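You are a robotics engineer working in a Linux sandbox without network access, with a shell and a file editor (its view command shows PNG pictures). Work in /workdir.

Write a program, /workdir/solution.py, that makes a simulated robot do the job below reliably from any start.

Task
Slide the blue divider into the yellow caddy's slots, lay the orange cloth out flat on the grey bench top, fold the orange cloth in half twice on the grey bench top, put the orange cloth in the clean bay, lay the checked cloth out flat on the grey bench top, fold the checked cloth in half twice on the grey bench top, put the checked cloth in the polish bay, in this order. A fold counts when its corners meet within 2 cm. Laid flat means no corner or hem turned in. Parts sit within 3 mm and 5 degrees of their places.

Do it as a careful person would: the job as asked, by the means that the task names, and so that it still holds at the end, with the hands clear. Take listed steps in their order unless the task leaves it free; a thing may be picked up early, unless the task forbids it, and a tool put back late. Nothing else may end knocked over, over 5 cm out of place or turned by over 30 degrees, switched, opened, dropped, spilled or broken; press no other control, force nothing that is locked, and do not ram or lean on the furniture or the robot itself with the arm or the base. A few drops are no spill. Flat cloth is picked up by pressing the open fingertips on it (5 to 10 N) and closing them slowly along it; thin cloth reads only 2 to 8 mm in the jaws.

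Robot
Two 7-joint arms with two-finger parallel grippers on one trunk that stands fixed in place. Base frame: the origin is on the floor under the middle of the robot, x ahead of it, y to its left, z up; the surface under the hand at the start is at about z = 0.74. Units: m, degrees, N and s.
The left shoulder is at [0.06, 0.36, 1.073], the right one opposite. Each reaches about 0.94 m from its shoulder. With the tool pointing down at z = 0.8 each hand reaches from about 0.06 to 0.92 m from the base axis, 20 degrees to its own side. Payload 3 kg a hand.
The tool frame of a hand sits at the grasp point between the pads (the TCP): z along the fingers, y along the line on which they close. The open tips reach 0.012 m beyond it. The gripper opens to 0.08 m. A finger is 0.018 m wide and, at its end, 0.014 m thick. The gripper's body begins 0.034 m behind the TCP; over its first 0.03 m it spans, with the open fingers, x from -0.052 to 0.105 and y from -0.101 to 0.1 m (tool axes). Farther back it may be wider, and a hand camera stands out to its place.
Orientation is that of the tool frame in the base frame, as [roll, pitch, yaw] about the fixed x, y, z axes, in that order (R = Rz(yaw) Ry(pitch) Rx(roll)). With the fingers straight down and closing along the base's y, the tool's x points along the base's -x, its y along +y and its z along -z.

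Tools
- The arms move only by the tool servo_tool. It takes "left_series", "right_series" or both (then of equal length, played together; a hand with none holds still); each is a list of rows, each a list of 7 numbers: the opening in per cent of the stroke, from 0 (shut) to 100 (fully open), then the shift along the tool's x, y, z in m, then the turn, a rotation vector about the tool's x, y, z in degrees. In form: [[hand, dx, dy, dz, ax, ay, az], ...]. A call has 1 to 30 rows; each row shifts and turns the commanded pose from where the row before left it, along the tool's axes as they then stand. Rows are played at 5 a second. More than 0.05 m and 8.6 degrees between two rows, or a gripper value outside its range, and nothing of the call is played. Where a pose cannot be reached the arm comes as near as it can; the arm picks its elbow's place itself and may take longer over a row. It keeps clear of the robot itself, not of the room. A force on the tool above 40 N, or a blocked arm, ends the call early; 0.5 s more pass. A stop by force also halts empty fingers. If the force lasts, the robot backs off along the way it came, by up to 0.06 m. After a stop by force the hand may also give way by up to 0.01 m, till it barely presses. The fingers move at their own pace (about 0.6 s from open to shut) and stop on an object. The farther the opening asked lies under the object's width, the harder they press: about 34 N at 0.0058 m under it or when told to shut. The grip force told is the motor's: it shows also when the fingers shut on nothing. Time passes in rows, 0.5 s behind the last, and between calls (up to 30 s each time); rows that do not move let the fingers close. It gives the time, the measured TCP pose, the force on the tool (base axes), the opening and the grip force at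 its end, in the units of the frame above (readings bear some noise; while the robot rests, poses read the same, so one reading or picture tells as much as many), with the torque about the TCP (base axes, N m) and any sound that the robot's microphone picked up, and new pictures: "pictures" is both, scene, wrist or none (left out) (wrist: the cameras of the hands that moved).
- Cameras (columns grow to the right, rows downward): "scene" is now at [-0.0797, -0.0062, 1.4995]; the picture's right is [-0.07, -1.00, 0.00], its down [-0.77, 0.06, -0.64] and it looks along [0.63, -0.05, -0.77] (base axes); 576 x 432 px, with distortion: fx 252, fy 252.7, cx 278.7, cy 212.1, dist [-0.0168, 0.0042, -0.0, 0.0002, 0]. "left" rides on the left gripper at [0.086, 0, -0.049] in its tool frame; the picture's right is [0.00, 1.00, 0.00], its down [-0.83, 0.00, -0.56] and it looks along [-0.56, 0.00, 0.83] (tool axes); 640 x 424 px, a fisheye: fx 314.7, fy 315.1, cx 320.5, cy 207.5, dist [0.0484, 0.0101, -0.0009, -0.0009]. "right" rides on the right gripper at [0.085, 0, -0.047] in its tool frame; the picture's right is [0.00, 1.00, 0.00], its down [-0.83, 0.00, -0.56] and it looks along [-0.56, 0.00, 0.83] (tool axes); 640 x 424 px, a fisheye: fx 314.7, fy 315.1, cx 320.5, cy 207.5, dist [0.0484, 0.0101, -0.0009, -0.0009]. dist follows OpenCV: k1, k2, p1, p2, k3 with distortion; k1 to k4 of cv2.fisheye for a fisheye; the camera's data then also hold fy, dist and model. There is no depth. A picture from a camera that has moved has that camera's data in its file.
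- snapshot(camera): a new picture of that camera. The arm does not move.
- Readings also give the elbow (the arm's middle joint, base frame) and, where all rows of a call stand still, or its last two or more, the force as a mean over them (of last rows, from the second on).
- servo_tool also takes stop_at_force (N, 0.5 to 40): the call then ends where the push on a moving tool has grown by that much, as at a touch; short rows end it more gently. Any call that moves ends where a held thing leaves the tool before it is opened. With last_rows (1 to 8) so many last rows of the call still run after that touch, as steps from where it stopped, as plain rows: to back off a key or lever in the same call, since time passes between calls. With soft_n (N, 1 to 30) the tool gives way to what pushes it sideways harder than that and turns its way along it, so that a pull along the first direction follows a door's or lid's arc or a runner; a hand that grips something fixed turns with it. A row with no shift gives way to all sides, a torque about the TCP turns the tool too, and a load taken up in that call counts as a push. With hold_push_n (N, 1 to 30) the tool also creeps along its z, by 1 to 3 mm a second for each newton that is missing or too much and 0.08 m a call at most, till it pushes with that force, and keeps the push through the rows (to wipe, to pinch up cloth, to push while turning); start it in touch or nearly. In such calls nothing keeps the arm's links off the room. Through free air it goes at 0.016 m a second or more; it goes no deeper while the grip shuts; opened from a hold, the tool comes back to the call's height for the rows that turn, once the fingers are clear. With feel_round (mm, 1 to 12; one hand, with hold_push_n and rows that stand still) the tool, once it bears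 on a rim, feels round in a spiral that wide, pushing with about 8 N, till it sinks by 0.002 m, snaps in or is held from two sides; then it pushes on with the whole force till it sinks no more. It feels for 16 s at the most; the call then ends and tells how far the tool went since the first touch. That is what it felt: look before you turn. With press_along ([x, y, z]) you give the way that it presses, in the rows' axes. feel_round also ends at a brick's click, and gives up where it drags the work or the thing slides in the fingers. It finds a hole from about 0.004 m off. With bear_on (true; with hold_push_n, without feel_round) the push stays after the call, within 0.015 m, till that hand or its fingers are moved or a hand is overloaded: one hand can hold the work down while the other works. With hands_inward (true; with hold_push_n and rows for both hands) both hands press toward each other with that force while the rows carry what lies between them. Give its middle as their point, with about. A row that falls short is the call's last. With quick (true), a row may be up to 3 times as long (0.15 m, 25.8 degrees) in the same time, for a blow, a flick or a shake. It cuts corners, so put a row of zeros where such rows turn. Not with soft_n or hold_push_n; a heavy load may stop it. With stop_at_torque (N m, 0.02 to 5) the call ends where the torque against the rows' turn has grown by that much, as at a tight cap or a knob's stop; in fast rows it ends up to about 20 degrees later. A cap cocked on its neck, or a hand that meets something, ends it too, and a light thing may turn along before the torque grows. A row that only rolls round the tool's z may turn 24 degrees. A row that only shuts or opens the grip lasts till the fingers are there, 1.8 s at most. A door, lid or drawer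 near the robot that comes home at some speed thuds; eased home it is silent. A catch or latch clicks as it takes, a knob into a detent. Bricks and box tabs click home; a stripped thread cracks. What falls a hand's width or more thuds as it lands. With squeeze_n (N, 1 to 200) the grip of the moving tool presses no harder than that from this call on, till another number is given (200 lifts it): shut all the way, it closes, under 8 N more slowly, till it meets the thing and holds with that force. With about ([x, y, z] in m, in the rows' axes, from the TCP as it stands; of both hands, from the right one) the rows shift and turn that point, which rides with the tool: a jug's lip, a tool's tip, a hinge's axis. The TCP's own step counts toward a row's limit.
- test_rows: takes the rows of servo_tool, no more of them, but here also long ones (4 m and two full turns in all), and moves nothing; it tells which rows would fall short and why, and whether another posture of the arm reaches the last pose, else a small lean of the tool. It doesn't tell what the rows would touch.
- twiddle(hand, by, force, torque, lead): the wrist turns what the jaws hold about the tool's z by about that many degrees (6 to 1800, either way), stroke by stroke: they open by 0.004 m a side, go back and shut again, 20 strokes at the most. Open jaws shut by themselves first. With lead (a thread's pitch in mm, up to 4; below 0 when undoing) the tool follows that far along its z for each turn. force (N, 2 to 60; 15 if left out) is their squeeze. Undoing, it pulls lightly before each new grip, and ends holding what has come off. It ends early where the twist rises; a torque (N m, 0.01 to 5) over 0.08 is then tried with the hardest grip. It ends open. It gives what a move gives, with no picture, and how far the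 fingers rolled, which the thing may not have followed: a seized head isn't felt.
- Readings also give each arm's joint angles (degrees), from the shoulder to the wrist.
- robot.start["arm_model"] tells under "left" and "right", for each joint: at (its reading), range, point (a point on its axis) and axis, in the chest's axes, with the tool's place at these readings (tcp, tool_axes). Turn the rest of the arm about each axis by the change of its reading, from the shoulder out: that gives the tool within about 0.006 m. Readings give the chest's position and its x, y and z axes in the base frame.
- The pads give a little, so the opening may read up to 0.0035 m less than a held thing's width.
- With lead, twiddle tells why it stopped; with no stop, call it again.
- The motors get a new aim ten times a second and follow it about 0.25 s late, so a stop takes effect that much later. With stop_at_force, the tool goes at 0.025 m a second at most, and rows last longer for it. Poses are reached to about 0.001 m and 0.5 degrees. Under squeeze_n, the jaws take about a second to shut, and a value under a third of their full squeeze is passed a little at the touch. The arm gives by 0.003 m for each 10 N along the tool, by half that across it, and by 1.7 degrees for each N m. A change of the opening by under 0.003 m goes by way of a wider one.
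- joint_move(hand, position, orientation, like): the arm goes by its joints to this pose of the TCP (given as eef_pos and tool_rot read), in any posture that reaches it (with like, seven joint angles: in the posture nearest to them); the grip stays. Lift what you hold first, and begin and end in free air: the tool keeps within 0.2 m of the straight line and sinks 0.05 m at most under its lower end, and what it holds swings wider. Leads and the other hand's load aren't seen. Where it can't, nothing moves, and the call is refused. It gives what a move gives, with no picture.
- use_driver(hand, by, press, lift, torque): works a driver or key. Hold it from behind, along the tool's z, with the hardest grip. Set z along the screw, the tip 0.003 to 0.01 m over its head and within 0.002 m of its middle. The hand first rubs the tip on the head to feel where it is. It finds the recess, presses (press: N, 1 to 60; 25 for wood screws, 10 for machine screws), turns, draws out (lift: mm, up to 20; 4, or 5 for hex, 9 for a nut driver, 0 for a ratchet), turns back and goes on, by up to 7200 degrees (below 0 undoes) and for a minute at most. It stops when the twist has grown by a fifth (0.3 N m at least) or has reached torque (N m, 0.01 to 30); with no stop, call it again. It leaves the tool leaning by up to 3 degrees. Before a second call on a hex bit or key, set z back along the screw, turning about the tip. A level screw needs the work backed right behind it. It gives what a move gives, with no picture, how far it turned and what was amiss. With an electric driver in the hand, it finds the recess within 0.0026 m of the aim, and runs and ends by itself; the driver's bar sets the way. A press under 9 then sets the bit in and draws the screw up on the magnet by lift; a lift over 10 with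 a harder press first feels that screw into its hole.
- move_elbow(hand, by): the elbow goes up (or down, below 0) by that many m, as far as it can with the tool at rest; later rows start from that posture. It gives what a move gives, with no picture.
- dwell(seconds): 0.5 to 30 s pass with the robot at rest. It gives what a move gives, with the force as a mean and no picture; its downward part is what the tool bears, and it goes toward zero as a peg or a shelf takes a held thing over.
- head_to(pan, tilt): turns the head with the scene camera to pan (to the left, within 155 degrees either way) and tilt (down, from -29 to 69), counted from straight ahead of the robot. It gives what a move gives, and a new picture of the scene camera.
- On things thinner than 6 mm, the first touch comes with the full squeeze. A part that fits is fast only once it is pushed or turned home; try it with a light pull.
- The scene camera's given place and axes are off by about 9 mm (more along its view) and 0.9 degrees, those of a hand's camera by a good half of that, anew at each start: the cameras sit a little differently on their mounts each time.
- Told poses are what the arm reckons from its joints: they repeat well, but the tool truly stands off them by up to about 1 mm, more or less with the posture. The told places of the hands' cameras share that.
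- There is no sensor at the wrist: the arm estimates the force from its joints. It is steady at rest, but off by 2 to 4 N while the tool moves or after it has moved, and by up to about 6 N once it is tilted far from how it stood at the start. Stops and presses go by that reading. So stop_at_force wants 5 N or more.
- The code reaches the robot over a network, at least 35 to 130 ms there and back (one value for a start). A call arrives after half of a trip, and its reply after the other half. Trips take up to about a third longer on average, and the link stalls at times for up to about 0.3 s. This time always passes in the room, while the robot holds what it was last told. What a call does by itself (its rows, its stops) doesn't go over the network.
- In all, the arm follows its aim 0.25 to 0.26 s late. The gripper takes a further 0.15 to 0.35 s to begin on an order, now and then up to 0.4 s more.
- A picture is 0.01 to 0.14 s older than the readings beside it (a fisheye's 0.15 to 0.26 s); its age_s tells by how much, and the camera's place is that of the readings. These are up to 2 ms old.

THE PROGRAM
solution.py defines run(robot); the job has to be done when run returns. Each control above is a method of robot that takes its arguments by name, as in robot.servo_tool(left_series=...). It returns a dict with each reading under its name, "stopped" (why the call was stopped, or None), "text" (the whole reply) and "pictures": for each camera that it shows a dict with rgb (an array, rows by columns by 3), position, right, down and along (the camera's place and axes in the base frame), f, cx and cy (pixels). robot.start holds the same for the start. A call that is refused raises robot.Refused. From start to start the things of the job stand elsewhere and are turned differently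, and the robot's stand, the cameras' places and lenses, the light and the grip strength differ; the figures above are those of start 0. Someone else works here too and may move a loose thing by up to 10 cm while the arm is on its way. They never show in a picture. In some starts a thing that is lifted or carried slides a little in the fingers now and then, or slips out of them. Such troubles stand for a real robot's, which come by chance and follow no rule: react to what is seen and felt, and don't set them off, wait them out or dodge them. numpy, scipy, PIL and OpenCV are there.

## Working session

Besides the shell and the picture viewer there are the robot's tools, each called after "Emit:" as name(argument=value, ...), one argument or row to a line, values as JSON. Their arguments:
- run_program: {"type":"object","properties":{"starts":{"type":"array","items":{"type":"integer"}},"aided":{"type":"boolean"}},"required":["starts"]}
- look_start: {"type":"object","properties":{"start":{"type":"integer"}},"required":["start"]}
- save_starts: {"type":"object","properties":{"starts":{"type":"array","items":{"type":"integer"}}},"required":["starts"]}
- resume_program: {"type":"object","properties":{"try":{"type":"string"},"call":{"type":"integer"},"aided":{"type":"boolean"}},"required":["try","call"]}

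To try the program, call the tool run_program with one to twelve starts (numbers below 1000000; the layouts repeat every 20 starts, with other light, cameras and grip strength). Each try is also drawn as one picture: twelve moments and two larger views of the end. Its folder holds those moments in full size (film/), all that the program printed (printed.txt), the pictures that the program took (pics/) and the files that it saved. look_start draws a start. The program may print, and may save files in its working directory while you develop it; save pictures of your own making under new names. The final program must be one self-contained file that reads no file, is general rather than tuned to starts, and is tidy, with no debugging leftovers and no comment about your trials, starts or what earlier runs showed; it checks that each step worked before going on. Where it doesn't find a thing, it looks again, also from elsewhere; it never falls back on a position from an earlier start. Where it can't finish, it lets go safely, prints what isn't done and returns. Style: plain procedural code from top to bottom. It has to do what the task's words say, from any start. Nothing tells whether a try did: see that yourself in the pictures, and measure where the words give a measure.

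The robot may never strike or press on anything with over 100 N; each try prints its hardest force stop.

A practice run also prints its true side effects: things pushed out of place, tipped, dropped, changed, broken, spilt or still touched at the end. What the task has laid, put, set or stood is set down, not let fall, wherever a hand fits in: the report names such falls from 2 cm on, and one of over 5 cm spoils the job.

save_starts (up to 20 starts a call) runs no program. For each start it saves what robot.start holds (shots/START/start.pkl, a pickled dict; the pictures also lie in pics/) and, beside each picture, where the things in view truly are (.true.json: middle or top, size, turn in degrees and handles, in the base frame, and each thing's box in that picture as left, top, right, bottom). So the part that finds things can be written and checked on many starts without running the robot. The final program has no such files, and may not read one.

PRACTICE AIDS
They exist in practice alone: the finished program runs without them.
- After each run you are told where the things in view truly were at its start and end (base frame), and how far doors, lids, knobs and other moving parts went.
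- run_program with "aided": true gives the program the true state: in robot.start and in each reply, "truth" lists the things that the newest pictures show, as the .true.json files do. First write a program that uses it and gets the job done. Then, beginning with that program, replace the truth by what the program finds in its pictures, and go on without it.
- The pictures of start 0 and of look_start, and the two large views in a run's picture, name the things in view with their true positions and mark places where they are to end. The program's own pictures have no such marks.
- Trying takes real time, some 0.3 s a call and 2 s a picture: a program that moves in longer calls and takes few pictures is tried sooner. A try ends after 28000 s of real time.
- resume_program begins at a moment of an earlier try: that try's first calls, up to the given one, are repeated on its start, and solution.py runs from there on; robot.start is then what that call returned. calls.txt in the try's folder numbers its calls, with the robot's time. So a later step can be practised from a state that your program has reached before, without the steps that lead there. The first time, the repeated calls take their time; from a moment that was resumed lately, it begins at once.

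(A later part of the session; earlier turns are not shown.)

Emit:
run_program(
  starts=[0,1,2,3,4,5,6,7,8,9,10,11],
  aided=true,
)

```text
start 0: the program ran to its end; ended at 781 s after 357 calls; force stops 6, the hardest at 40 N; side effects: none; picture: runs/009_start0/film.png
truly, at the start (base frame, m): blue divider middle [0.489, 0.421, 0.78], turned -70.0 degrees; orange cloth middle [0.412, -0.271, 0.758], its own corners [[0.389, -0.289, 0.741], [0.35, -0.206, 0.741], [0.438, -0.183, 0.741], [0.485, -0.351, 0.741]], 30% lying open; grey bench top top [0.645, 0.295, 0.74], turned 90.0 degrees; clean bay top [0.57, 0.25, 0.744], turned -180.0 degrees; checked cloth middle [0.638, -0.255, 0.757], its own corners [[0.694, -0.303, 0.744], [0.683, -0.192, 0.743], [0.63, -0.143, 0.744], [0.603, -0.316, 0.745]], 27% lying open; polish bay top [0.38, 0.25, 0.744], turned -180.0 degrees; yellow wiper caddy middle [0.475, 0.25, 0.767], turned -180.0 degrees; divider rest middle [0.489, 0.421, 0.751], turned -70.0 degrees
truly, at the end (base frame, m): blue divider middle [0.489, 0.421, 0.78], turned -70.0 degrees; orange cloth middle [0.574, 0.265, 0.758], its own corners [[0.62, 0.202, 0.745], [0.605, 0.196, 0.749], [0.574, 0.229, 0.745], [0.635, 0.203, 0.751]], 22% lying open; grey bench top top [0.645, 0.295, 0.74], turned 90.0 degrees; clean bay top [0.57, 0.25, 0.744], turned -180.0 degrees; checked cloth middle [0.589, -0.075, 0.753], its own corners [[0.532, -0.048, 0.753], [0.526, 0.049, 0.754], [0.554, -0.134, 0.768], [0.618, -0.19, 0.747]], 34% lying open; polish bay top [0.38, 0.25, 0.744], turned -180.0 degrees; yellow wiper caddy middle [0.475, 0.25, 0.767], turned -180.0 degrees; divider rest middle [0.489, 0.421, 0.751], turned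 -70.0 degrees

start 1: the program ran to its end; ended at 805 s after 359 calls; force stops 3, the hardest at 40 N; side effects: none; picture: runs/009_start1/film.png
truly, at the start (base frame, m): blue divider middle [0.526, 0.439, 0.78], turned -90.0 degrees; orange cloth middle [0.512, -0.271, 0.758], its own corners [[0.489, -0.289, 0.741], [0.45, -0.206, 0.741], [0.538, -0.183, 0.741], [0.585, -0.351, 0.741]], 30% lying open; grey bench top top [0.745, 0.295, 0.74], turned 90.0 degrees; clean bay top [0.67, 0.25, 0.744], turned -180.0 degrees; checked cloth middle [0.738, -0.255, 0.757], its own corners [[0.794, -0.303, 0.744], [0.783, -0.192, 0.743], [0.73, -0.143, 0.744], [0.703, -0.316, 0.745]], 27% lying open; polish bay top [0.48, 0.25, 0.744], turned -180.0 degrees; yellow wiper caddy middle [0.575, 0.25, 0.767], turned -180.0 degrees; divider rest middle [0.526, 0.439, 0.751], turned -90.0 degrees
truly, at the end (base frame, m): blue divider middle [0.526, 0.439, 0.78], turned -90.0 degrees; orange cloth middle [0.672, 0.26, 0.768], its own corners [[0.714, 0.295, 0.754], [0.602, 0.286, 0.785], [0.58, 0.236, 0.751], [0.719, 0.265, 0.746]], 22% lying open; grey bench top top [0.745, 0.295, 0.74], turned 90.0 degrees; clean bay top [0.67, 0.25, 0.744], turned -180.0 degrees; checked cloth middle [0.459, -0.134, 0.743], its own corners [[0.588, -0.272, 0.741], [0.361, -0.25, 0.741], [0.33, -0.003, 0.719], [0.576, -0.01, 0.741]], 88% lying open; polish bay top [0.48, 0.25, 0.744], turned -180.0 degrees; yellow wiper caddy middle [0.575, 0.25, 0.767], turned -180.0 degrees; divider rest middle [0.526, 0.439, 0.751], turned -90.0 degrees

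start 2: the program ran to its end; ended at 798 s after 335 calls; force stops 2, the hardest at 40 N; side effects: none; picture: runs/009_start2/film.png
truly, at the start (base frame, m): blue divider middle [0.589, 0.407, 0.78], turned -92.0 degrees; orange cloth middle [0.512, -0.271, 0.758], its own corners [[0.489, -0.289, 0.741], [0.45, -0.206, 0.741], [0.538, -0.183, 0.741], [0.585, -0.351, 0.741]], 30% lying open; grey bench top top [0.745, 0.295, 0.74], turned 90.0 degrees; clean bay top [0.67, 0.25, 0.744], turned -180.0 degrees; checked cloth middle [0.738, -0.255, 0.757], its own corners [[0.794, -0.303, 0.744], [0.783, -0.192, 0.743], [0.73, -0.143, 0.744], [0.703, -0.316, 0.745]], 27% lying open; polish bay top [0.48, 0.25, 0.744], turned -180.0 degrees; yellow wiper caddy middle [0.575, 0.25, 0.767], turned -180.0 degrees; divider rest middle [0.589, 0.407, 0.751], turned -92.0 degrees
truly, at the end (base frame, m): blue divider middle [0.589, 0.407, 0.78], turned -92.0 degrees; orange cloth middle [0.665, 0.285, 0.755], its own corners [[0.719, 0.209, 0.745], [0.715, 0.238, 0.745], [0.703, 0.231, 0.746], [0.725, 0.214, 0.745]], 24% lying open; grey bench top top [0.745, 0.295, 0.74], turned 90.0 degrees; clean bay top [0.67, 0.25, 0.744], turned -180.0 degrees; checked cloth middle [0.459, -0.097, 0.744], its own corners [[0.325, -0.016, 0.736], [0.562, 0.018, 0.741], [0.591, -0.229, 0.741], [0.354, -0.099, 0.744]], 69% lying open; polish bay top [0.48, 0.25, 0.744], turned -180.0 degrees; yellow wiper caddy middle [0.575, 0.25, 0.767], turned -180.0 degrees; divider rest middle [0.589, 0.407, 0.751], turned -92.0 degrees

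start 3: the program ran to its end; ended at 804 s after 347 calls; force stops 5, the hardest at 40 N; side effects: none; picture: runs/009_start3/film.png
truly, at the start (base frame, m): blue divider middle [0.602, 0.448, 0.78], turned -110.0 degrees; orange cloth middle [0.512, -0.271, 0.758], its own corners [[0.488, -0.289, 0.741], [0.45, -0.206, 0.741], [0.538, -0.183, 0.741], [0.585, -0.351, 0.741]], 30% lying open; grey bench top top [0.745, 0.295, 0.74], turned 90.0 degrees; clean bay top [0.67, 0.25, 0.744], turned 180.0 degrees; checked cloth middle [0.738, -0.256, 0.757], its own corners [[0.794, -0.304, 0.744], [0.783, -0.193, 0.743], [0.73, -0.143, 0.744], [0.703, -0.317, 0.745]], 27% lying open; polish bay top [0.48, 0.25, 0.744], turned 180.0 degrees; yellow wiper caddy middle [0.575, 0.25, 0.767], turned 180.0 degrees; divider rest middle [0.602, 0.448, 0.751], turned -110.0 degrees
truly, at the end (base frame, m): blue divider middle [0.602, 0.448, 0.78], turned -110.0 degrees; orange cloth middle [0.658, 0.257, 0.764], its own corners [[0.674, 0.309, 0.746], [0.644, 0.293, 0.752], [0.718, 0.263, 0.751], [0.708, 0.259, 0.745]], 22% lying open; grey bench top top [0.745, 0.295, 0.74], turned 90.0 degrees; clean bay top [0.67, 0.25, 0.744], turned 180.0 degrees; checked cloth middle [0.563, -0.107, 0.75], its own corners [[0.559, -0.272, 0.747], [0.638, -0.144, 0.741], [0.547, 0.065, 0.751], [0.5, -0.116, 0.755]], 50% lying open; polish bay top [0.48, 0.25, 0.744], turned 180.0 degrees; yellow wiper caddy middle [0.575, 0.25, 0.767], turned 180.0 degrees; divider rest middle [0.602, 0.448, 0.751], turned -110.0 degrees

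start 4: the program ran to its end; ended at 808 s after 342 calls; force stops 10, the hardest at 40 N; side effects: none; picture: runs/009_start4/film.png
truly, at the start (base frame, m): blue divider middle [0.44, 0.369, 0.78], turned -91.0 degrees; orange cloth middle [0.462, -0.321, 0.758], its own corners [[0.439, -0.339, 0.741], [0.4, -0.256, 0.741], [0.488, -0.233, 0.741], [0.535, -0.401, 0.741]], 30% lying open; grey bench top top [0.695, 0.245, 0.74], turned 90.0 degrees; clean bay top [0.62, 0.2, 0.744], turned -180.0 degrees; checked cloth middle [0.688, -0.305, 0.757], its own corners [[0.744, -0.353, 0.744], [0.733, -0.242, 0.743], [0.68, -0.193, 0.744], [0.653, -0.366, 0.745]], 27% lying open; polish bay top [0.43, 0.2, 0.744], turned -180.0 degrees; yellow wiper caddy middle [0.525, 0.2, 0.767], turned -180.0 degrees; divider rest middle [0.44, 0.369, 0.751], turned -91.0 degrees
truly, at the end (base frame, m): blue divider middle [0.44, 0.369, 0.78], turned -91.0 degrees; orange cloth middle [0.613, 0.208, 0.77], its own corners [[0.521, 0.257, 0.755], [0.593, 0.202, 0.745], [0.7, 0.16, 0.745], [0.687, 0.224, 0.756]], 18% lying open; grey bench top top [0.695, 0.245, 0.74], turned 90.0 degrees; clean bay top [0.62, 0.2, 0.744], turned -180.0 degrees; checked cloth middle [0.635, -0.183, 0.743], its own corners [[0.513, -0.33, 0.743], [0.779, -0.298, 0.744], [0.702, -0.051, 0.741], [0.497, -0.057, 0.745]], 88% lying open; polish bay top [0.43, 0.2, 0.744], turned -180.0 degrees; yellow wiper caddy middle [0.525, 0.2, 0.767], turned -180.0 degrees; divider rest middle [0.44, 0.369, 0.751], turned -91.0 degrees

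start 5: the program ran to its end; ended at 790 s after 342 calls; force stops 0; side effects: none; picture: runs/009_start5/film.png
truly, at the start (base frame, m): blue divider middle [0.511, 0.443, 0.78], turned -91.0 degrees; orange cloth middle [0.462, -0.271, 0.758], its own corners [[0.439, -0.289, 0.741], [0.4, -0.206, 0.741], [0.488, -0.183, 0.741], [0.535, -0.351, 0.741]], 30% lying open; grey bench top top [0.695, 0.295, 0.74], turned 90.0 degrees; clean bay top [0.62, 0.25, 0.744], turned -180.0 degrees; checked cloth middle [0.688, -0.255, 0.757], its own corners [[0.744, -0.303, 0.744], [0.733, -0.192, 0.743], [0.68, -0.143, 0.744], [0.653, -0.316, 0.745]], 27% lying open; polish bay top [0.43, 0.25, 0.744], turned -180.0 degrees; yellow wiper caddy middle [0.525, 0.25, 0.767], turned -180.0 degrees; divider rest middle [0.511, 0.443, 0.751], turned -91.0 degrees
truly, at the end (base frame, m): blue divider middle [0.511, 0.443, 0.78], turned -91.0 degrees; orange cloth middle [0.62, 0.277, 0.753], its own corners [[0.662, 0.196, 0.755], [0.67, 0.214, 0.759], [0.682, 0.217, 0.772], [0.659, 0.243, 0.745]], 25% lying open; grey bench top top [0.695, 0.295, 0.74], turned 90.0 degrees; clean bay top [0.62, 0.25, 0.744], turned -180.0 degrees; checked cloth middle [0.527, -0.02, 0.748], its own corners [[0.694, -0.099, 0.746], [0.564, -0.026, 0.744], [0.358, 0.009, 0.742], [0.566, 0.015, 0.741]], 47% lying open; polish bay top [0.43, 0.25, 0.744], turned -180.0 degrees; yellow wiper caddy middle [0.525, 0.25, 0.767], turned -180.0 degrees; divider rest middle [0.511, 0.443, 0.751], turned -91.0 degrees

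start 6: the program ran to its end; ended at 795 s after 349 calls; force stops 5, the hardest at 40 N; side effects: none; picture: runs/009_start6/film.png
truly, at the start (base frame, m): blue divider middle [0.488, 0.399, 0.78], turned -96.0 degrees; orange cloth middle [0.462, -0.271, 0.758], its own corners [[0.439, -0.289, 0.741], [0.4, -0.206, 0.741], [0.488, -0.183, 0.741], [0.535, -0.351, 0.741]], 30% lying open; grey bench top top [0.695, 0.295, 0.74], turned 90.0 degrees; clean bay top [0.62, 0.25, 0.744], turned -180.0 degrees; checked cloth middle [0.688, -0.255, 0.757], its own corners [[0.744, -0.303, 0.744], [0.733, -0.192, 0.743], [0.68, -0.143, 0.744], [0.653, -0.316, 0.745]], 27% lying open; polish bay top [0.43, 0.25, 0.744], turned -180.0 degrees; yellow wiper caddy middle [0.525, 0.25, 0.767], turned -180.0 degrees; divider rest middle [0.488, 0.399, 0.751], turned -96.0 degrees
truly, at the end (base frame, m): blue divider middle [0.488, 0.399, 0.78], turned -96.0 degrees; orange cloth middle [0.359, -0.131, 0.751], its own corners [[0.357, -0.048, 0.742], [0.394, -0.111, 0.741], [0.436, -0.189, 0.751], [0.364, -0.153, 0.741]], 26% lying open; grey bench top top [0.695, 0.295, 0.74], turned 90.0 degrees; clean bay top [0.62, 0.25, 0.744], turned -180.0 degrees; checked cloth middle [0.452, -0.131, 0.748], its own corners [[0.586, -0.005, 0.749], [0.379, 0.006, 0.741], [0.369, -0.259, 0.741], [0.559, -0.264, 0.753]], 80% lying open; polish bay top [0.43, 0.25, 0.744], turned -180.0 degrees; yellow wiper caddy middle [0.525, 0.25, 0.767], turned -180.0 degrees; divider rest middle [0.488, 0.399, 0.751], turned -96.0 degrees

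start 7: the program ran to its end; ended at 786 s after 347 calls; force stops 7, the hardest at 40 N; side effects: none; picture: runs/009_start7/film.png
truly, at the start (base frame, m): blue divider middle [0.537, 0.366, 0.78], turned -104.0 degrees; orange cloth middle [0.462, -0.321, 0.758], its own corners [[0.439, -0.339, 0.741], [0.4, -0.256, 0.741], [0.488, -0.233, 0.741], [0.535, -0.401, 0.741]], 30% lying open; grey bench top top [0.695, 0.245, 0.74], turned 90.0 degrees; clean bay top [0.62, 0.2, 0.744], turned -180.0 degrees; checked cloth middle [0.688, -0.305, 0.757], its own corners [[0.744, -0.353, 0.744], [0.733, -0.242, 0.743], [0.68, -0.193, 0.744], [0.653, -0.366, 0.745]], 27% lying open; polish bay top [0.43, 0.2, 0.744], turned -180.0 degrees; yellow wiper caddy middle [0.525, 0.2, 0.767], turned -180.0 degrees; divider rest middle [0.537, 0.366, 0.751], turned -104.0 degrees
truly, at the end (base frame, m): blue divider middle [0.537, 0.366, 0.78], turned -104.0 degrees; orange cloth middle [0.493, -0.01, 0.747], its own corners [[0.588, -0.084, 0.743], [0.367, -0.024, 0.741], [0.355, -0.023, 0.748], [0.606, -0.074, 0.741]], 38% lying open; grey bench top top [0.695, 0.245, 0.74], turned 90.0 degrees; clean bay top [0.62, 0.2, 0.744], turned -180.0 degrees; checked cloth middle [0.451, -0.182, 0.744], its own corners [[0.593, -0.053, 0.75], [0.553, -0.308, 0.741], [0.337, -0.313, 0.741], [0.356, -0.053, 0.741]], 86% lying open; polish bay top [0.43, 0.2, 0.744], turned -180.0 degrees; yellow wiper caddy middle [0.525, 0.2, 0.767], turned -180.0 degrees; divider rest middle [0.537, 0.366, 0.751], turned -104.0 degrees

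start 8: the program ran to its end; ended at 784 s after 344 calls; force stops 2, the hardest at 40 N; side effects: none; picture: runs/009_start8/film.png
truly, at the start (base frame, m): blue divider middle [0.445, 0.351, 0.78], turned -103.0 degrees; orange cloth middle [0.462, -0.321, 0.758], its own corners [[0.439, -0.339, 0.741], [0.4, -0.256, 0.741], [0.488, -0.233, 0.741], [0.535, -0.401, 0.741]], 30% lying open; grey bench top top [0.695, 0.245, 0.74], turned 90.0 degrees; clean bay top [0.62, 0.2, 0.744], turned -180.0 degrees; checked cloth middle [0.688, -0.305, 0.757], its own corners [[0.744, -0.353, 0.744], [0.733, -0.242, 0.743], [0.68, -0.193, 0.744], [0.653, -0.366, 0.745]], 27% lying open; polish bay top [0.43, 0.2, 0.744], turned -180.0 degrees; yellow wiper caddy middle [0.525, 0.2, 0.767], turned -180.0 degrees; divider rest middle [0.445, 0.351, 0.751], turned -103.0 degrees
truly, at the end (base frame, m): blue divider middle [0.445, 0.351, 0.78], turned -103.0 degrees; orange cloth middle [0.346, -0.241, 0.75], its own corners [[0.428, -0.246, 0.753], [0.294, -0.251, 0.745], [0.295, -0.272, 0.741], [0.326, -0.318, 0.75]], 24% lying open; grey bench top top [0.695, 0.245, 0.74], turned 90.0 degrees; clean bay top [0.62, 0.2, 0.744], turned -180.0 degrees; checked cloth middle [0.464, -0.181, 0.745], its own corners [[0.372, -0.049, 0.741], [0.391, -0.313, 0.741], [0.591, -0.32, 0.741], [0.576, -0.055, 0.764]], 83% lying open; polish bay top [0.43, 0.2, 0.744], turned -180.0 degrees; yellow wiper caddy middle [0.525, 0.2, 0.767], turned -180.0 degrees; divider rest middle [0.445, 0.351, 0.751], turned -103.0 degrees

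start 9: the program ran to its end; ended at 853 s after 399 calls; force stops 2, the hardest at 40 N; side effects: none; picture: runs/009_start9/film.png
truly, at the start (base frame, m): blue divider middle [0.46, 0.365, 0.78], turned -90.0 degrees; orange cloth middle [0.462, -0.321, 0.758], its own corners [[0.439, -0.339, 0.741], [0.4, -0.256, 0.741], [0.488, -0.233, 0.741], [0.535, -0.401, 0.741]], 30% lying open; grey bench top top [0.695, 0.245, 0.74], turned 90.0 degrees; clean bay top [0.62, 0.2, 0.744], turned -180.0 degrees; checked cloth middle [0.688, -0.305, 0.757], its own corners [[0.744, -0.353, 0.744], [0.733, -0.242, 0.743], [0.68, -0.193, 0.744], [0.653, -0.366, 0.745]], 27% lying open; polish bay top [0.43, 0.2, 0.744], turned -180.0 degrees; yellow wiper caddy middle [0.525, 0.2, 0.767], turned -180.0 degrees; divider rest middle [0.46, 0.365, 0.751], turned -90.0 degrees
truly, at the end (base frame, m): blue divider middle [0.46, 0.365, 0.78], turned -90.0 degrees; orange cloth middle [0.62, 0.215, 0.757], its own corners [[0.655, 0.142, 0.761], [0.64, 0.156, 0.745], [0.693, 0.175, 0.75], [0.668, 0.151, 0.745]], 24% lying open; grey bench top top [0.695, 0.245, 0.74], turned 90.0 degrees; clean bay top [0.62, 0.2, 0.744], turned -180.0 degrees; checked cloth middle [0.432, 0.225, 0.754], its own corners [[0.494, 0.144, 0.745], [0.488, 0.169, 0.759], [0.482, 0.203, 0.745], [0.486, 0.166, 0.746]], 27% lying open; polish bay top [0.43, 0.2, 0.744], turned -180.0 degrees; yellow wiper caddy middle [0.525, 0.2, 0.767], turned -180.0 degrees; divider rest middle [0.46, 0.365, 0.751], turned -90.0 degrees

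start 10: the program ran to its end; ended at 783 s after 336 calls; force stops 4, the hardest at 40 N; side effects: none; picture: runs/009_start10/film.png
truly, at the start (base frame, m): blue divider middle [0.489, 0.349, 0.78], turned -58.0 degrees; orange cloth middle [0.412, -0.371, 0.758], its own corners [[0.389, -0.389, 0.741], [0.35, -0.306, 0.741], [0.438, -0.283, 0.741], [0.485, -0.451, 0.741]], 30% lying open; grey bench top top [0.645, 0.195, 0.74], turned 90.0 degrees; clean bay top [0.57, 0.15, 0.744], turned -180.0 degrees; checked cloth middle [0.638, -0.355, 0.757], its own corners [[0.694, -0.403, 0.744], [0.683, -0.292, 0.743], [0.63, -0.243, 0.744], [0.603, -0.416, 0.745]], 27% lying open; polish bay top [0.38, 0.15, 0.744], turned -180.0 degrees; yellow wiper caddy middle [0.475, 0.15, 0.767], turned -180.0 degrees; divider rest middle [0.489, 0.349, 0.751], turned -58.0 degrees
truly, at the end (base frame, m): blue divider middle [0.489, 0.349, 0.78], turned -58.0 degrees; orange cloth middle [0.449, -0.153, 0.751], its own corners [[0.591, -0.179, 0.741], [0.476, -0.068, 0.741], [0.421, -0.158, 0.756], [0.541, -0.153, 0.741]], 30% lying open; grey bench top top [0.645, 0.195, 0.74], turned 90.0 degrees; clean bay top [0.57, 0.15, 0.744], turned -180.0 degrees; checked cloth middle [0.397, -0.149, 0.757], its own corners [[0.31, -0.292, 0.749], [0.493, -0.18, 0.788], [0.334, -0.134, 0.755], [0.511, -0.156, 0.763]], 36% lying open; polish bay top [0.38, 0.15, 0.744], turned -180.0 degrees; yellow wiper caddy middle [0.475, 0.15, 0.767], turned -180.0 degrees; divider rest middle [0.489, 0.349, 0.751], turned -58.0 degrees

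start 11: the program ran to its end; ended at 784 s after 351 calls; force stops 5, the hardest at 40 N; side effects: none; picture: runs/009_start11/film.png
truly, at the start (base frame, m): blue divider middle [0.551, 0.437, 0.78], turned -94.0 degrees; orange cloth middle [0.512, -0.271, 0.758], its own corners [[0.488, -0.289, 0.741], [0.45, -0.206, 0.741], [0.538, -0.183, 0.741], [0.585, -0.351, 0.741]], 30% lying open; grey bench top top [0.745, 0.295, 0.74], turned 90.0 degrees; clean bay top [0.67, 0.25, 0.744], turned 180.0 degrees; checked cloth middle [0.738, -0.256, 0.757], its own corners [[0.794, -0.304, 0.744], [0.783, -0.193, 0.743], [0.73, -0.143, 0.744], [0.703, -0.317, 0.745]], 27% lying open; polish bay top [0.48, 0.25, 0.744], turned 180.0 degrees; yellow wiper caddy middle [0.575, 0.25, 0.767], turned 180.0 degrees; divider rest middle [0.551, 0.437, 0.751], turned -94.0 degrees
truly, at the end (base frame, m): blue divider middle [0.551, 0.437, 0.78], turned -94.0 degrees; orange cloth middle [0.667, 0.278, 0.755], its own corners [[0.745, 0.231, 0.755], [0.733, 0.214, 0.752], [0.73, 0.222, 0.75], [0.712, 0.257, 0.745]], 24% lying open; grey bench top top [0.745, 0.295, 0.74], turned 90.0 degrees; clean bay top [0.67, 0.25, 0.744], turned 180.0 degrees; checked cloth middle [0.465, -0.11, 0.744], its own corners [[0.373, -0.264, 0.741], [0.355, -0.007, 0.756], [0.563, 0.041, 0.743], [0.61, -0.225, 0.743]], 83% lying open; polish bay top [0.48, 0.25, 0.744], turned 180.0 degrees; yellow wiper caddy middle [0.575, 0.25, 0.767], turned 180.0 degrees; divider rest middle [0.551, 0.437, 0.751], turned -94.0 degrees
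```

```bash
cd /workdir; for s in 0 1 2 3; do echo "== $s"; grep -E "^state|FOLDED|STOWED|^draw |VARIANT2|STOP|SHORT" runs/009_start$s/log.txt | cut -c1-150 | sed 's/\. */ /g; s/state //; s/corners/c/' ; done | head -170
```

```text
== 0
   SHORT [[0 0, 0 0, 0 0, 0 0, 0 2, 0 3], [0 001, 0 025, 0 046, 13 7, 4 4, 0 2]] head pan, tilt: [-4 2, 50 6]
orange 0 share 0 30 c [112 180 130 25 ] sides 163 true [155 183 162 28 ] open 0 3
draw [ 0 45 -0 22] -22
   STOP call 35 stopped in row 4 (right hand): the force on the tool passed its limit at 40 N (the readings are from after the stop); the commanded po
orange 1 share 0 43 c [ 24 55 169 116 ] sides 168 true [105 94 181 130 ] open 0 46
orange 2 share 0 43 c [  6 25 18 199 ] sides 179 true [  8 21 18 271 ] open 0 45
orange 3 share 0 76 c [22 11 14 71 ] sides 62 true [21 10 11 71 ] open 0 79
orange 4 share 0 87 c [ 5 11 39 23 ] sides 35 true [ 6 11 36 31 ] open 0 88
orange 5 share 0 97 c [3 6 4 9 ] sides 4 true [4 4 1 3 ] open 0 99
orange 6 share 0 85 c [ 3 6 14 44 ] sides 45 true [ 4 4 12 81 ] open 0 86
orange 7 share 0 89 c [53 18 3 6 ] sides 46 true [55 18 3 3 ] open 0 91
   STOP call 143 stopped in row 3 (right hand): the force on the tool passed its limit at 40 N (the readings are from after the stop); the commanded p
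orange 8 share 0 95 c [ 2 5 4 22 ] sides 19 true [ 2 1 3 32 ] open 0 96
orange 9 share 0 85 c [49 21 2 5 ] sides 51 true [55 17 3 1 ] open 0 86
orange 10 share 0 82 c [ 9 4 18 70 ] sides 65 true [ 7 1 18 95 ] open 0 83
orange 11 share 0 96 c [ 5 6 7 13 ] sides 9 true [4 4 3 9 ] open 0 98
FOLDED [0 14 0 27] c [ 5 5 1 21 ] sides 18 rect [0 138 0 278] PAIRS [  6 16 270 271 272 273 ]
VARIANT2 0 08 8 0
FOLDED [0 14 0 14] c [ 3 4 10 17 ] sides 14 rect [0 141 0 133] PAIRS [12 15 19 20 33 34 ]
STOWED [16 17 31 45 53 67 ]
   SHORT [[0 011, 0 001, 0 005, 5 6, 2 0, 0 0], [0 023, 0 005, 0 014, 4 5, 2 8, 0 1]] stops so far: 2, the hardest at 40 N
checked 0 share 0 22 c [125 9 147 220 ] sides 203 true [153 45 167 220 ] open 0 22
draw [ 0 822 -0 399] 19
checked 1 share 0 28 c [186 154 54 25 ] sides 189 true [206 152 56 30 ] open 0 28
draw [ 0 51  -0 128] 4
checked 2 share 0 45 c [136 141 4 23 ] sides 134 true [145 166 15 19 ] open 0 46
draw [ 0 542 -0 155] -9
checked 3 share 0 41 c [171 153 51 11 ] sides 153 true [184 169 49 50 ] open 0 42
   STOP call 274 stopped in row 1 (right hand): the force on the tool passed its limit at 40 N (the readings are from after the stop); the commanded p
checked 4 share 0 31 c [ 50 141 205 6 ] sides 192 true [ 66 162 231 43 ] open 0 32
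draw [ 0 386 -0 004] -15
checked 5 share 0 24 c [ 80 49 93 209 ] sides 202 true [117 91 91 223 ] open 0 25
draw [ 0 551 -0 149] -23
checked 6 share 0 42 c [180 147 25 9 ] sides 164 true [215 169 81 34 ] open 0 42
draw [ 0 487 -0 204] 56
checked 7 share 0 32 c [ 33 2 186 175 ] sides 172 true [ 61 8 250 221 ] open 0 33
   SHORT [[0 0, 0 0, 0 0, 0 1, 0 1, 0 0], [0 062, 0 014, 0 001, 0 2, 0 0, 0 1]] stops so far: 3, the hardest at 40 N
checked 8 share 0 42 c [ 28 207 22 30 ] sides 188 true [ 54 250 26 29 ] open 0 43
   STOP call 337 stopped in row 1 (right hand): the force on the tool passed its limit at 40 N (the readings are from after the stop); the commanded p
checked 9 share 0 43 c [ 81 77 173 7 ] sides 157 true [147 103 241 19 ] open 0 45
draw [ 0 343 -0 176] 3
   STOP call 349 stopped in row 4 (right hand): the force on the tool passed its limit at 40 N (the readings are from after the stop); the commanded p
   STOP call 350 stopped in row 1 (right hand): the force on the tool passed its limit at 40 N (the readings are from after the stop); the commanded p
checked 10 share 0 33 c [ 25 9 165 198 ] sides 188 true [ 67 70 192 199 ] open 0 34
== 1
   SHORT [[0 001, 0 001, 0 0, 0 1, 0 0, 0 3], [0 054, 0 047, 0 001, 0 0, 0 2, 0 2]] head pan, tilt: [-2 6, 47 4]
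   SHORT [[0 0, 0 0, 0 0, 0 1, 0 3, 0 3], [0 002, 0 025, 0 047, 14 1, 4 6, 0 0]] head pan, tilt: [-2 6, 47 4]
orange 0 share 0 30 c [112 181 130 25 ] sides 164 true [154 181 163 30 ] open 0 3
draw [ 0 58  -0 324] 39
orange 1 share 0 65 c [ 69 116 15 62 ] sides 97 true [112 176 33 93 ] open 0 66
orange 2 share 0 79 c [11 4 36 51 ] sides 52 true [13 2 59 81 ] open 0 81
orange 3 share 0 92 c [ 5 5 26 16 ] sides 22 true [ 4 5 23 13 ] open 0 93
orange 4 share 0 34 c [ 20 206 145 29 ] sides 195 true [ 55 220 162 71 ] open 0 36
draw [ 0 508 -0 18 ] 45
orange 5 share 0 34 c [131 190 22 46 ] sides 179 true [134 251 23 70 ] open 0 36
orange 6 share 0 77 c [ 1 36 31 15 ] sides 56 true [ 4 30 36 10 ] open 0 8
orange 7 share 0 84 c [27 26 21 5 ] sides 27 true [19 20 32 2 ] open 0 85
orange 8 share 0 81 c [ 4 7 23 72 ] sides 64 true [ 2 1 34 96 ] open 0 82
orange 9 share 0 75 c [57 59 10 8 ] sides 65 true [75 82 17 2 ] open 0 79
orange 10 share 0 91 c [ 2 8 9 27 ] sides 27 true [ 3 3 7 20 ] open 0 94
   STOP call 179 stopped in row 13 (right hand): the held thing left the tool; the commanded pose is now the measured one
   SHORT [[0 001, 0 065, 0 002, 0 0, 0 0, 0 0]] stopped in row 13 (right hand): the held thing left the tool; the commanded pose is now the measured o
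orange 11 share 0 33 c [210 20 66 95 ] sides 197 true [239 28 115 98 ] open 0 34
   SHORT [[0 0, 0 001, 0 0, 0 1, 0 2, 0 2], [0 023, 0 003, 0 015, 4 7, 2 6, 0 1]] head pan, tilt: [-2 6, 47 4]
checked 0 share 0 23 c [102 225 146 19 ] sides 207 true [149 224 156 34 ] open 0 22
draw [ 0 818 -0 423] 11
checked 1 share 0 33 c [177 142 10 40 ] sides 169 true [241 214 11 92 ] open 0 33
draw [ 0 466 -0 13 ] 57
checked 2 share 0 34 c [ 26 40 168 166 ] sides 160 true [ 44 81 179 200 ] open 0 35
   STOP call 224 stopped in row 1 (right hand): the force on the tool passed its limit at 40 N (the readings are from after the stop); the commanded p
checked 3 share 0 35 c [ 22 48 160 160 ] sides 160 true [ 44 90 168 196 ] open 0 35
draw [ 0 572 -0 193] -1
checked 4 share 0 32 c [168 177 25 18 ] sides 162 true [164 182 28 46 ] open 0 32
checked 5 share 0 37 c [ 75 65 172 8 ] sides 156 true [ 83 70 235 18 ] open 0 38
   STOP call 271 stopped in row 1 (right hand): the force on the tool passed its limit at 40 N (the readings are from after the stop); the commanded p
checked 6 share 0 37 c [ 10 33 47 201 ] sides 187 true [ 23 36 51 251 ] open 0 4
   STOP call 290 stopped in row 1 (right hand): the force on the tool passed its limit at 40 N (the readings are from after the stop); the commanded p
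checked 7 share 0 73 c [ 6 23 78 33 ] sides 71 true [16 38 78 30 ] open 0 73
checked 8 share 0 89 c [13 7 31 7 ] sides 25 true [10 2 35 5 ] open 0 9
checked 9 share 0 94 c [15 18 18 2 ] sides 16 true [19 28 22 3 ] open 0 94
checked 10 share 0 87 c [12 10 12 30 ] sides 36 true [17 6 49 15 ] open 0 88
== 2
   SHORT [[0 001, 0 0, 0 001, 0 1, 0 2, 0 2], [0 054, 0 046, 0 001, 0 1, 0 0, 0 1]] head pan, tilt: [-7 1, 47 2]
   SHORT [[0 001, 0 001, 0 0, 0 0, 0 2, 0 0], [0 001, 0 025, 0 046, 13 9, 4 6, 0 6]] head pan, tilt: [-7 1, 47 2]
orange 0 share 0 30 c [112 180 128 26 ] sides 164 true [153 179 161 30 ] open 0 3
draw [ 0 552 -0 212] -23
orange 1 share 0 36 c [ 41 23 193 93 ] sides 185 true [107 21 212 98 ] open 0 39
orange 2 share 0 81 c [100 10 7 20 ] sides 87 true [169 3 5 33 ] open 0 83
orange 3 share 0 88 c [ 6 9 29 27 ] sides 33 true [ 2 5 23 51 ] open 0 92
orange 4 share 0 82 c [45 40 7 7 ] sides 49 true [49 77 5 6 ] open 0 85
orange 5 share 0 92 c [ 6 5 7 27 ] sides 26 true [ 2 3 5 38 ] open 0 93
   SHORT [[0 0, 0 0, 0 0, 0 2, 0 2, 0 0], [0 045, 0 001, 0 001, 0 1, 0 1, 0 1]] head pan, tilt: [-7 1, 47 2]
orange 6 share 0 95 c [ 7 23 3 8 ] sides 19 true [ 4 32 4 8 ] open 0 95
   STOP call 127 stopped in row 3 (right hand): the force on the tool passed its limit at 40 N (the readings are from after the stop); the commanded p
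orange 7 share 0 88 c [ 5 5 8 50 ] sides 49 true [ 3 2 3 68 ] open 0 89
orange 8 share 0 94 c [ 8 23 5 7 ] sides 21 true [ 4 31 3 5 ] open 0 96
orange 9 share 0 90 c [ 5 6 18 31 ] sides 25 true [ 1 1 13 34 ] open 0 92
   SHORT [[0 0, 0 0, 0 0, 0 3, 0 1, 0 1], [0 04, 0 005, 0 001, 0 1, 0 0, 0 3]] stops so far: 1, the hardest at 40 N
orange 10 share 0 93 c [ 7 25 6 8 ] sides 23 true [ 1 32 6 5 ] open 0 95
FOLDED [0 14 0 27] c [ 4 10 10 2 ] sides 8 rect [0 136 0 278] PAIRS [ 14 17 266 273 274 282 ]
VARIANT2 0 07 18 0
   SHORT [[0 001, 0 003, 0 008, 0 0, 0 5, 0 2]] stops so far: 1, the hardest at 40 N
FOLDED [0 14 0 14] c [ 1 19 12 5 ] sides 17 rect [0 139 0 141] PAIRS [ 7 10 25 25 28 31 ]
STOWED [ 8 14 26 27 28 29 ]
   SHORT [[0 019, 0 001, 0 005, 6 0, 2 1, 0 1], [0 023, 0 004, 0 015, 4 8, 2 7, 0 2]] stops so far: 1, the hardest at 40 N
checked 0 share 0 19 c [125 222 152 15 ] sides 207 true [154 266 223 39 ] open 0 18
draw [ 0 835 -0 42 ] 1
checked 1 share 0 24 c [163 202 8 62 ] sides 198 true [163 237 6 78 ] open 0 25
checked 2 share 0 79 c [ 4 10 29 62 ] sides 54 true [ 3 11 34 66 ] open 0 79
draw [ 0 546 -0 163] 43
checked 3 share 0 61 c [ 16 38 119 114 ] sides 109 true [ 58 123 150 135 ] open 0 62
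checked 4 share 0 68 c [34 15 28 96 ] sides 90 true [ 33 9 25 126 ] open 0 71
checked 5 share 0 85 c [34 23 4 25 ] sides 45 true [52 32 3 23 ] open 0 85
checked 6 share 0 80 c [ 7 6 44 59 ] sides 61 true [ 2 1 49 90 ] open 0 82
checked 7 share 0 92 c [ 8 24 12 22 ] sides 20 true [ 1 34 7 31 ] open 0 93
   STOP call 319 stopped in row 6 (right hand): the force on the tool passed its limit at 40 N (the readings are from after the stop); the commanded p
checked 8 share 0 42 c [196 2 25 98 ] sides 178 true [259 27 63 126 ] open 0 44
checked 9 share 0 69 c [12 44 71 3 ] sides 83 true [ 36 40 166 30 ] open 0 69
== 3
   SHORT [[0 001, 0 0, 0 0, 0 1, 0 0, 0 2], [0 055, 0 048, 0 0, 0 0, 0 0, 0 0]] head pan, tilt: [-3 4, 46 5]
   SHORT [[0 001, 0 0, 0 0, 0 3, 0 1, 0 2], [0 0, 0 025, 0 045, 13 6, 4 3, 0 4]] head pan, tilt: [-3 4, 46 5]
orange 0 share 0 30 c [111 180 128 26 ] sides 163 true [154 180 161 29 ] open 0 3
draw [ 0 557 -0 197] -22
orange 1 share 0 33 c [ 39 10 208 101 ] sides 198 true [114 18 222 102 ] open 0 36
   STOP call 47 stopped in row 1 (right hand): the force on the tool passed its limit at 40 N (the readings are from after the stop); the commanded po
orange 2 share 0 56 c [ 37 95 137 9 ] sides 125 true [ 62 153 235 8 ] open 0 58
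draw [ 0 453 -0 037] 6
orange 3 share 0 57 c [147 40 75 4 ] sides 133 true [243 36 139 3 ] open 0 59
   STOP call 75 stopped in row 7 (right hand): the force on the tool passed its limit at 40 N (the readings are from after the stop); the commanded po
   SHORT [[0 0, 0 0, 0 0, 0 0, 0 0, 0 2], [0 058, 0 016, 0 001, 0 2, 0 1, 0 0]] stops so far: 2, the hardest at 40 N
orange 4 share 0 57 c [146 36 61 3 ] sides 132 true [259 29 64 3 ] open 0 58
orange 5 share 0 86 c [ 6 5 21 30 ] sides 34 true [ 3 2 17 26 ] open 0 88
orange 6 share 0 93 c [19 6 4 9 ] sides 18 true [30 2 3 9 ] open 0 94
orange 7 share 0 83 c [ 4 5 46 30 ] sides 50 true [ 2 6 43 20 ] open 0 85
   SHORT [[0 0, 0 0, 0 0, 0 1, 0 1, 0 2], [0 034, 0 003, 0 001, 0 1, 0 1, 0 0]] stops so far: 2, the hardest at 40 N
orange 8 share 0 88 c [25 31 3 3 ] sides 35 true [31 26 4 4 ] open 0 91
orange 9 share 0 82 c [52 40 9 2 ] sides 51 true [50 37 9 2 ] open 0 85
   STOP call 162 stopped in row 4 (right hand): the force on the tool passed its limit at 40 N (the readings are from after the stop); the commanded p
   STOP call 163 stopped in row 1 (right hand): the force on the tool passed its limit at 40 N (the readings are from after the stop); the commanded p
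orange 10 share 0 69 c [ 7 6 62 99 ] sides 96 true [  4 7 101 125 ] open 0 71
draw [0 547 0 001] 56
orange 11 share 0 38 c [153 99 98 5 ] sides 135 true [157 95 180 28 ] open 0 4
   SHORT [[0 0, 0 001, 0 001, 0 0, 0 3, 0 1], [0 023, 0 003, 0 015, 4 7, 2 7, 0 1]] stops so far: 4, the hardest at 40 N
checked 0 share 0 23 c [188 146 27 134 ] sides 170 true [232 144 38 169 ] open 0 22
draw [ 0 751 -0 392] 23
checked 1 share 0 39 c [161 159 44 7 ] sides 155 true [187 162 45 18 ] open 0 39
draw [ 0 495 -0 155] 53
checked 2 share 0 27 c [ 39 46 194 166 ] sides 190 true [ 97 47 220 168 ] open 0 29
   STOP call 226 stopped in row 1 (right hand): the force on the tool passed its limit at 40 N (the readings are from after the stop); the commanded p
checked 3 share 0 82 c [ 6 7 50 36 ] sides 45 true [ 4 5 89 55 ] open 0 83
   SHORT [[0 001, 0 001, 0 0, 0 1, 0 2, 0 1], [0 031, 0 001, 0 001, 0 0, 0 3, 0 1]] stops so far: 5, the hardest at 40 N
checked 4 share 0 87 c [23 35 4 14 ] sides 36 true [31 50 2 14 ] open 0 89
checked 5 share 0 98 c [ 4 4 2 10 ] sides 13 true [3 5 4 9 ] open 0 99
   SHORT [[0 0, 0 0, 0 001, 0 1, 0 1, 0 1], [0 04, 0 003, 0 0, 0 2, 0 0, 0 1]] stops so far: 5, the hardest at 40 N
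checked 6 share 0 91 c [ 6 4 22 23 ] sides 21 true [15 12 21 22 ] open 0 94
checked 7 share 0 99 c [3 2 4 8 ] sides 13 true [ 3 5 12 8 ] open 1 0
   STOP call 302 stopped in row 3 (right hand): the held thing left the tool; the commanded pose is now the measured one
   SHORT [[0 001, 0 009, 0 199, 0 5, 0 5, 0 2], [0 001, 0 01, 0 2, 0 5, 0 2, 0 3]] stopped in row 3 (right hand): the held thing left the tool; the co
checked 8 share 0 47 c [ 55 81 17 143 ] sides 125 true [ 58 110 18 186 ] open 0 48
checked 9 share 0 81 c [37 23 44 7 ] sides 46 true [ 47 18 104 6 ] open 0 79
checked 10 share 0 78 c [59 35 35 2 ] sides 56 true [58 31 50 3 ] open 0 8
draw [0 552 0 034] 36
checked 11 share 0 49 c [ 12 84 63 129 ] sides 117 true [ 15 90 62 157 ] open 0 5
```

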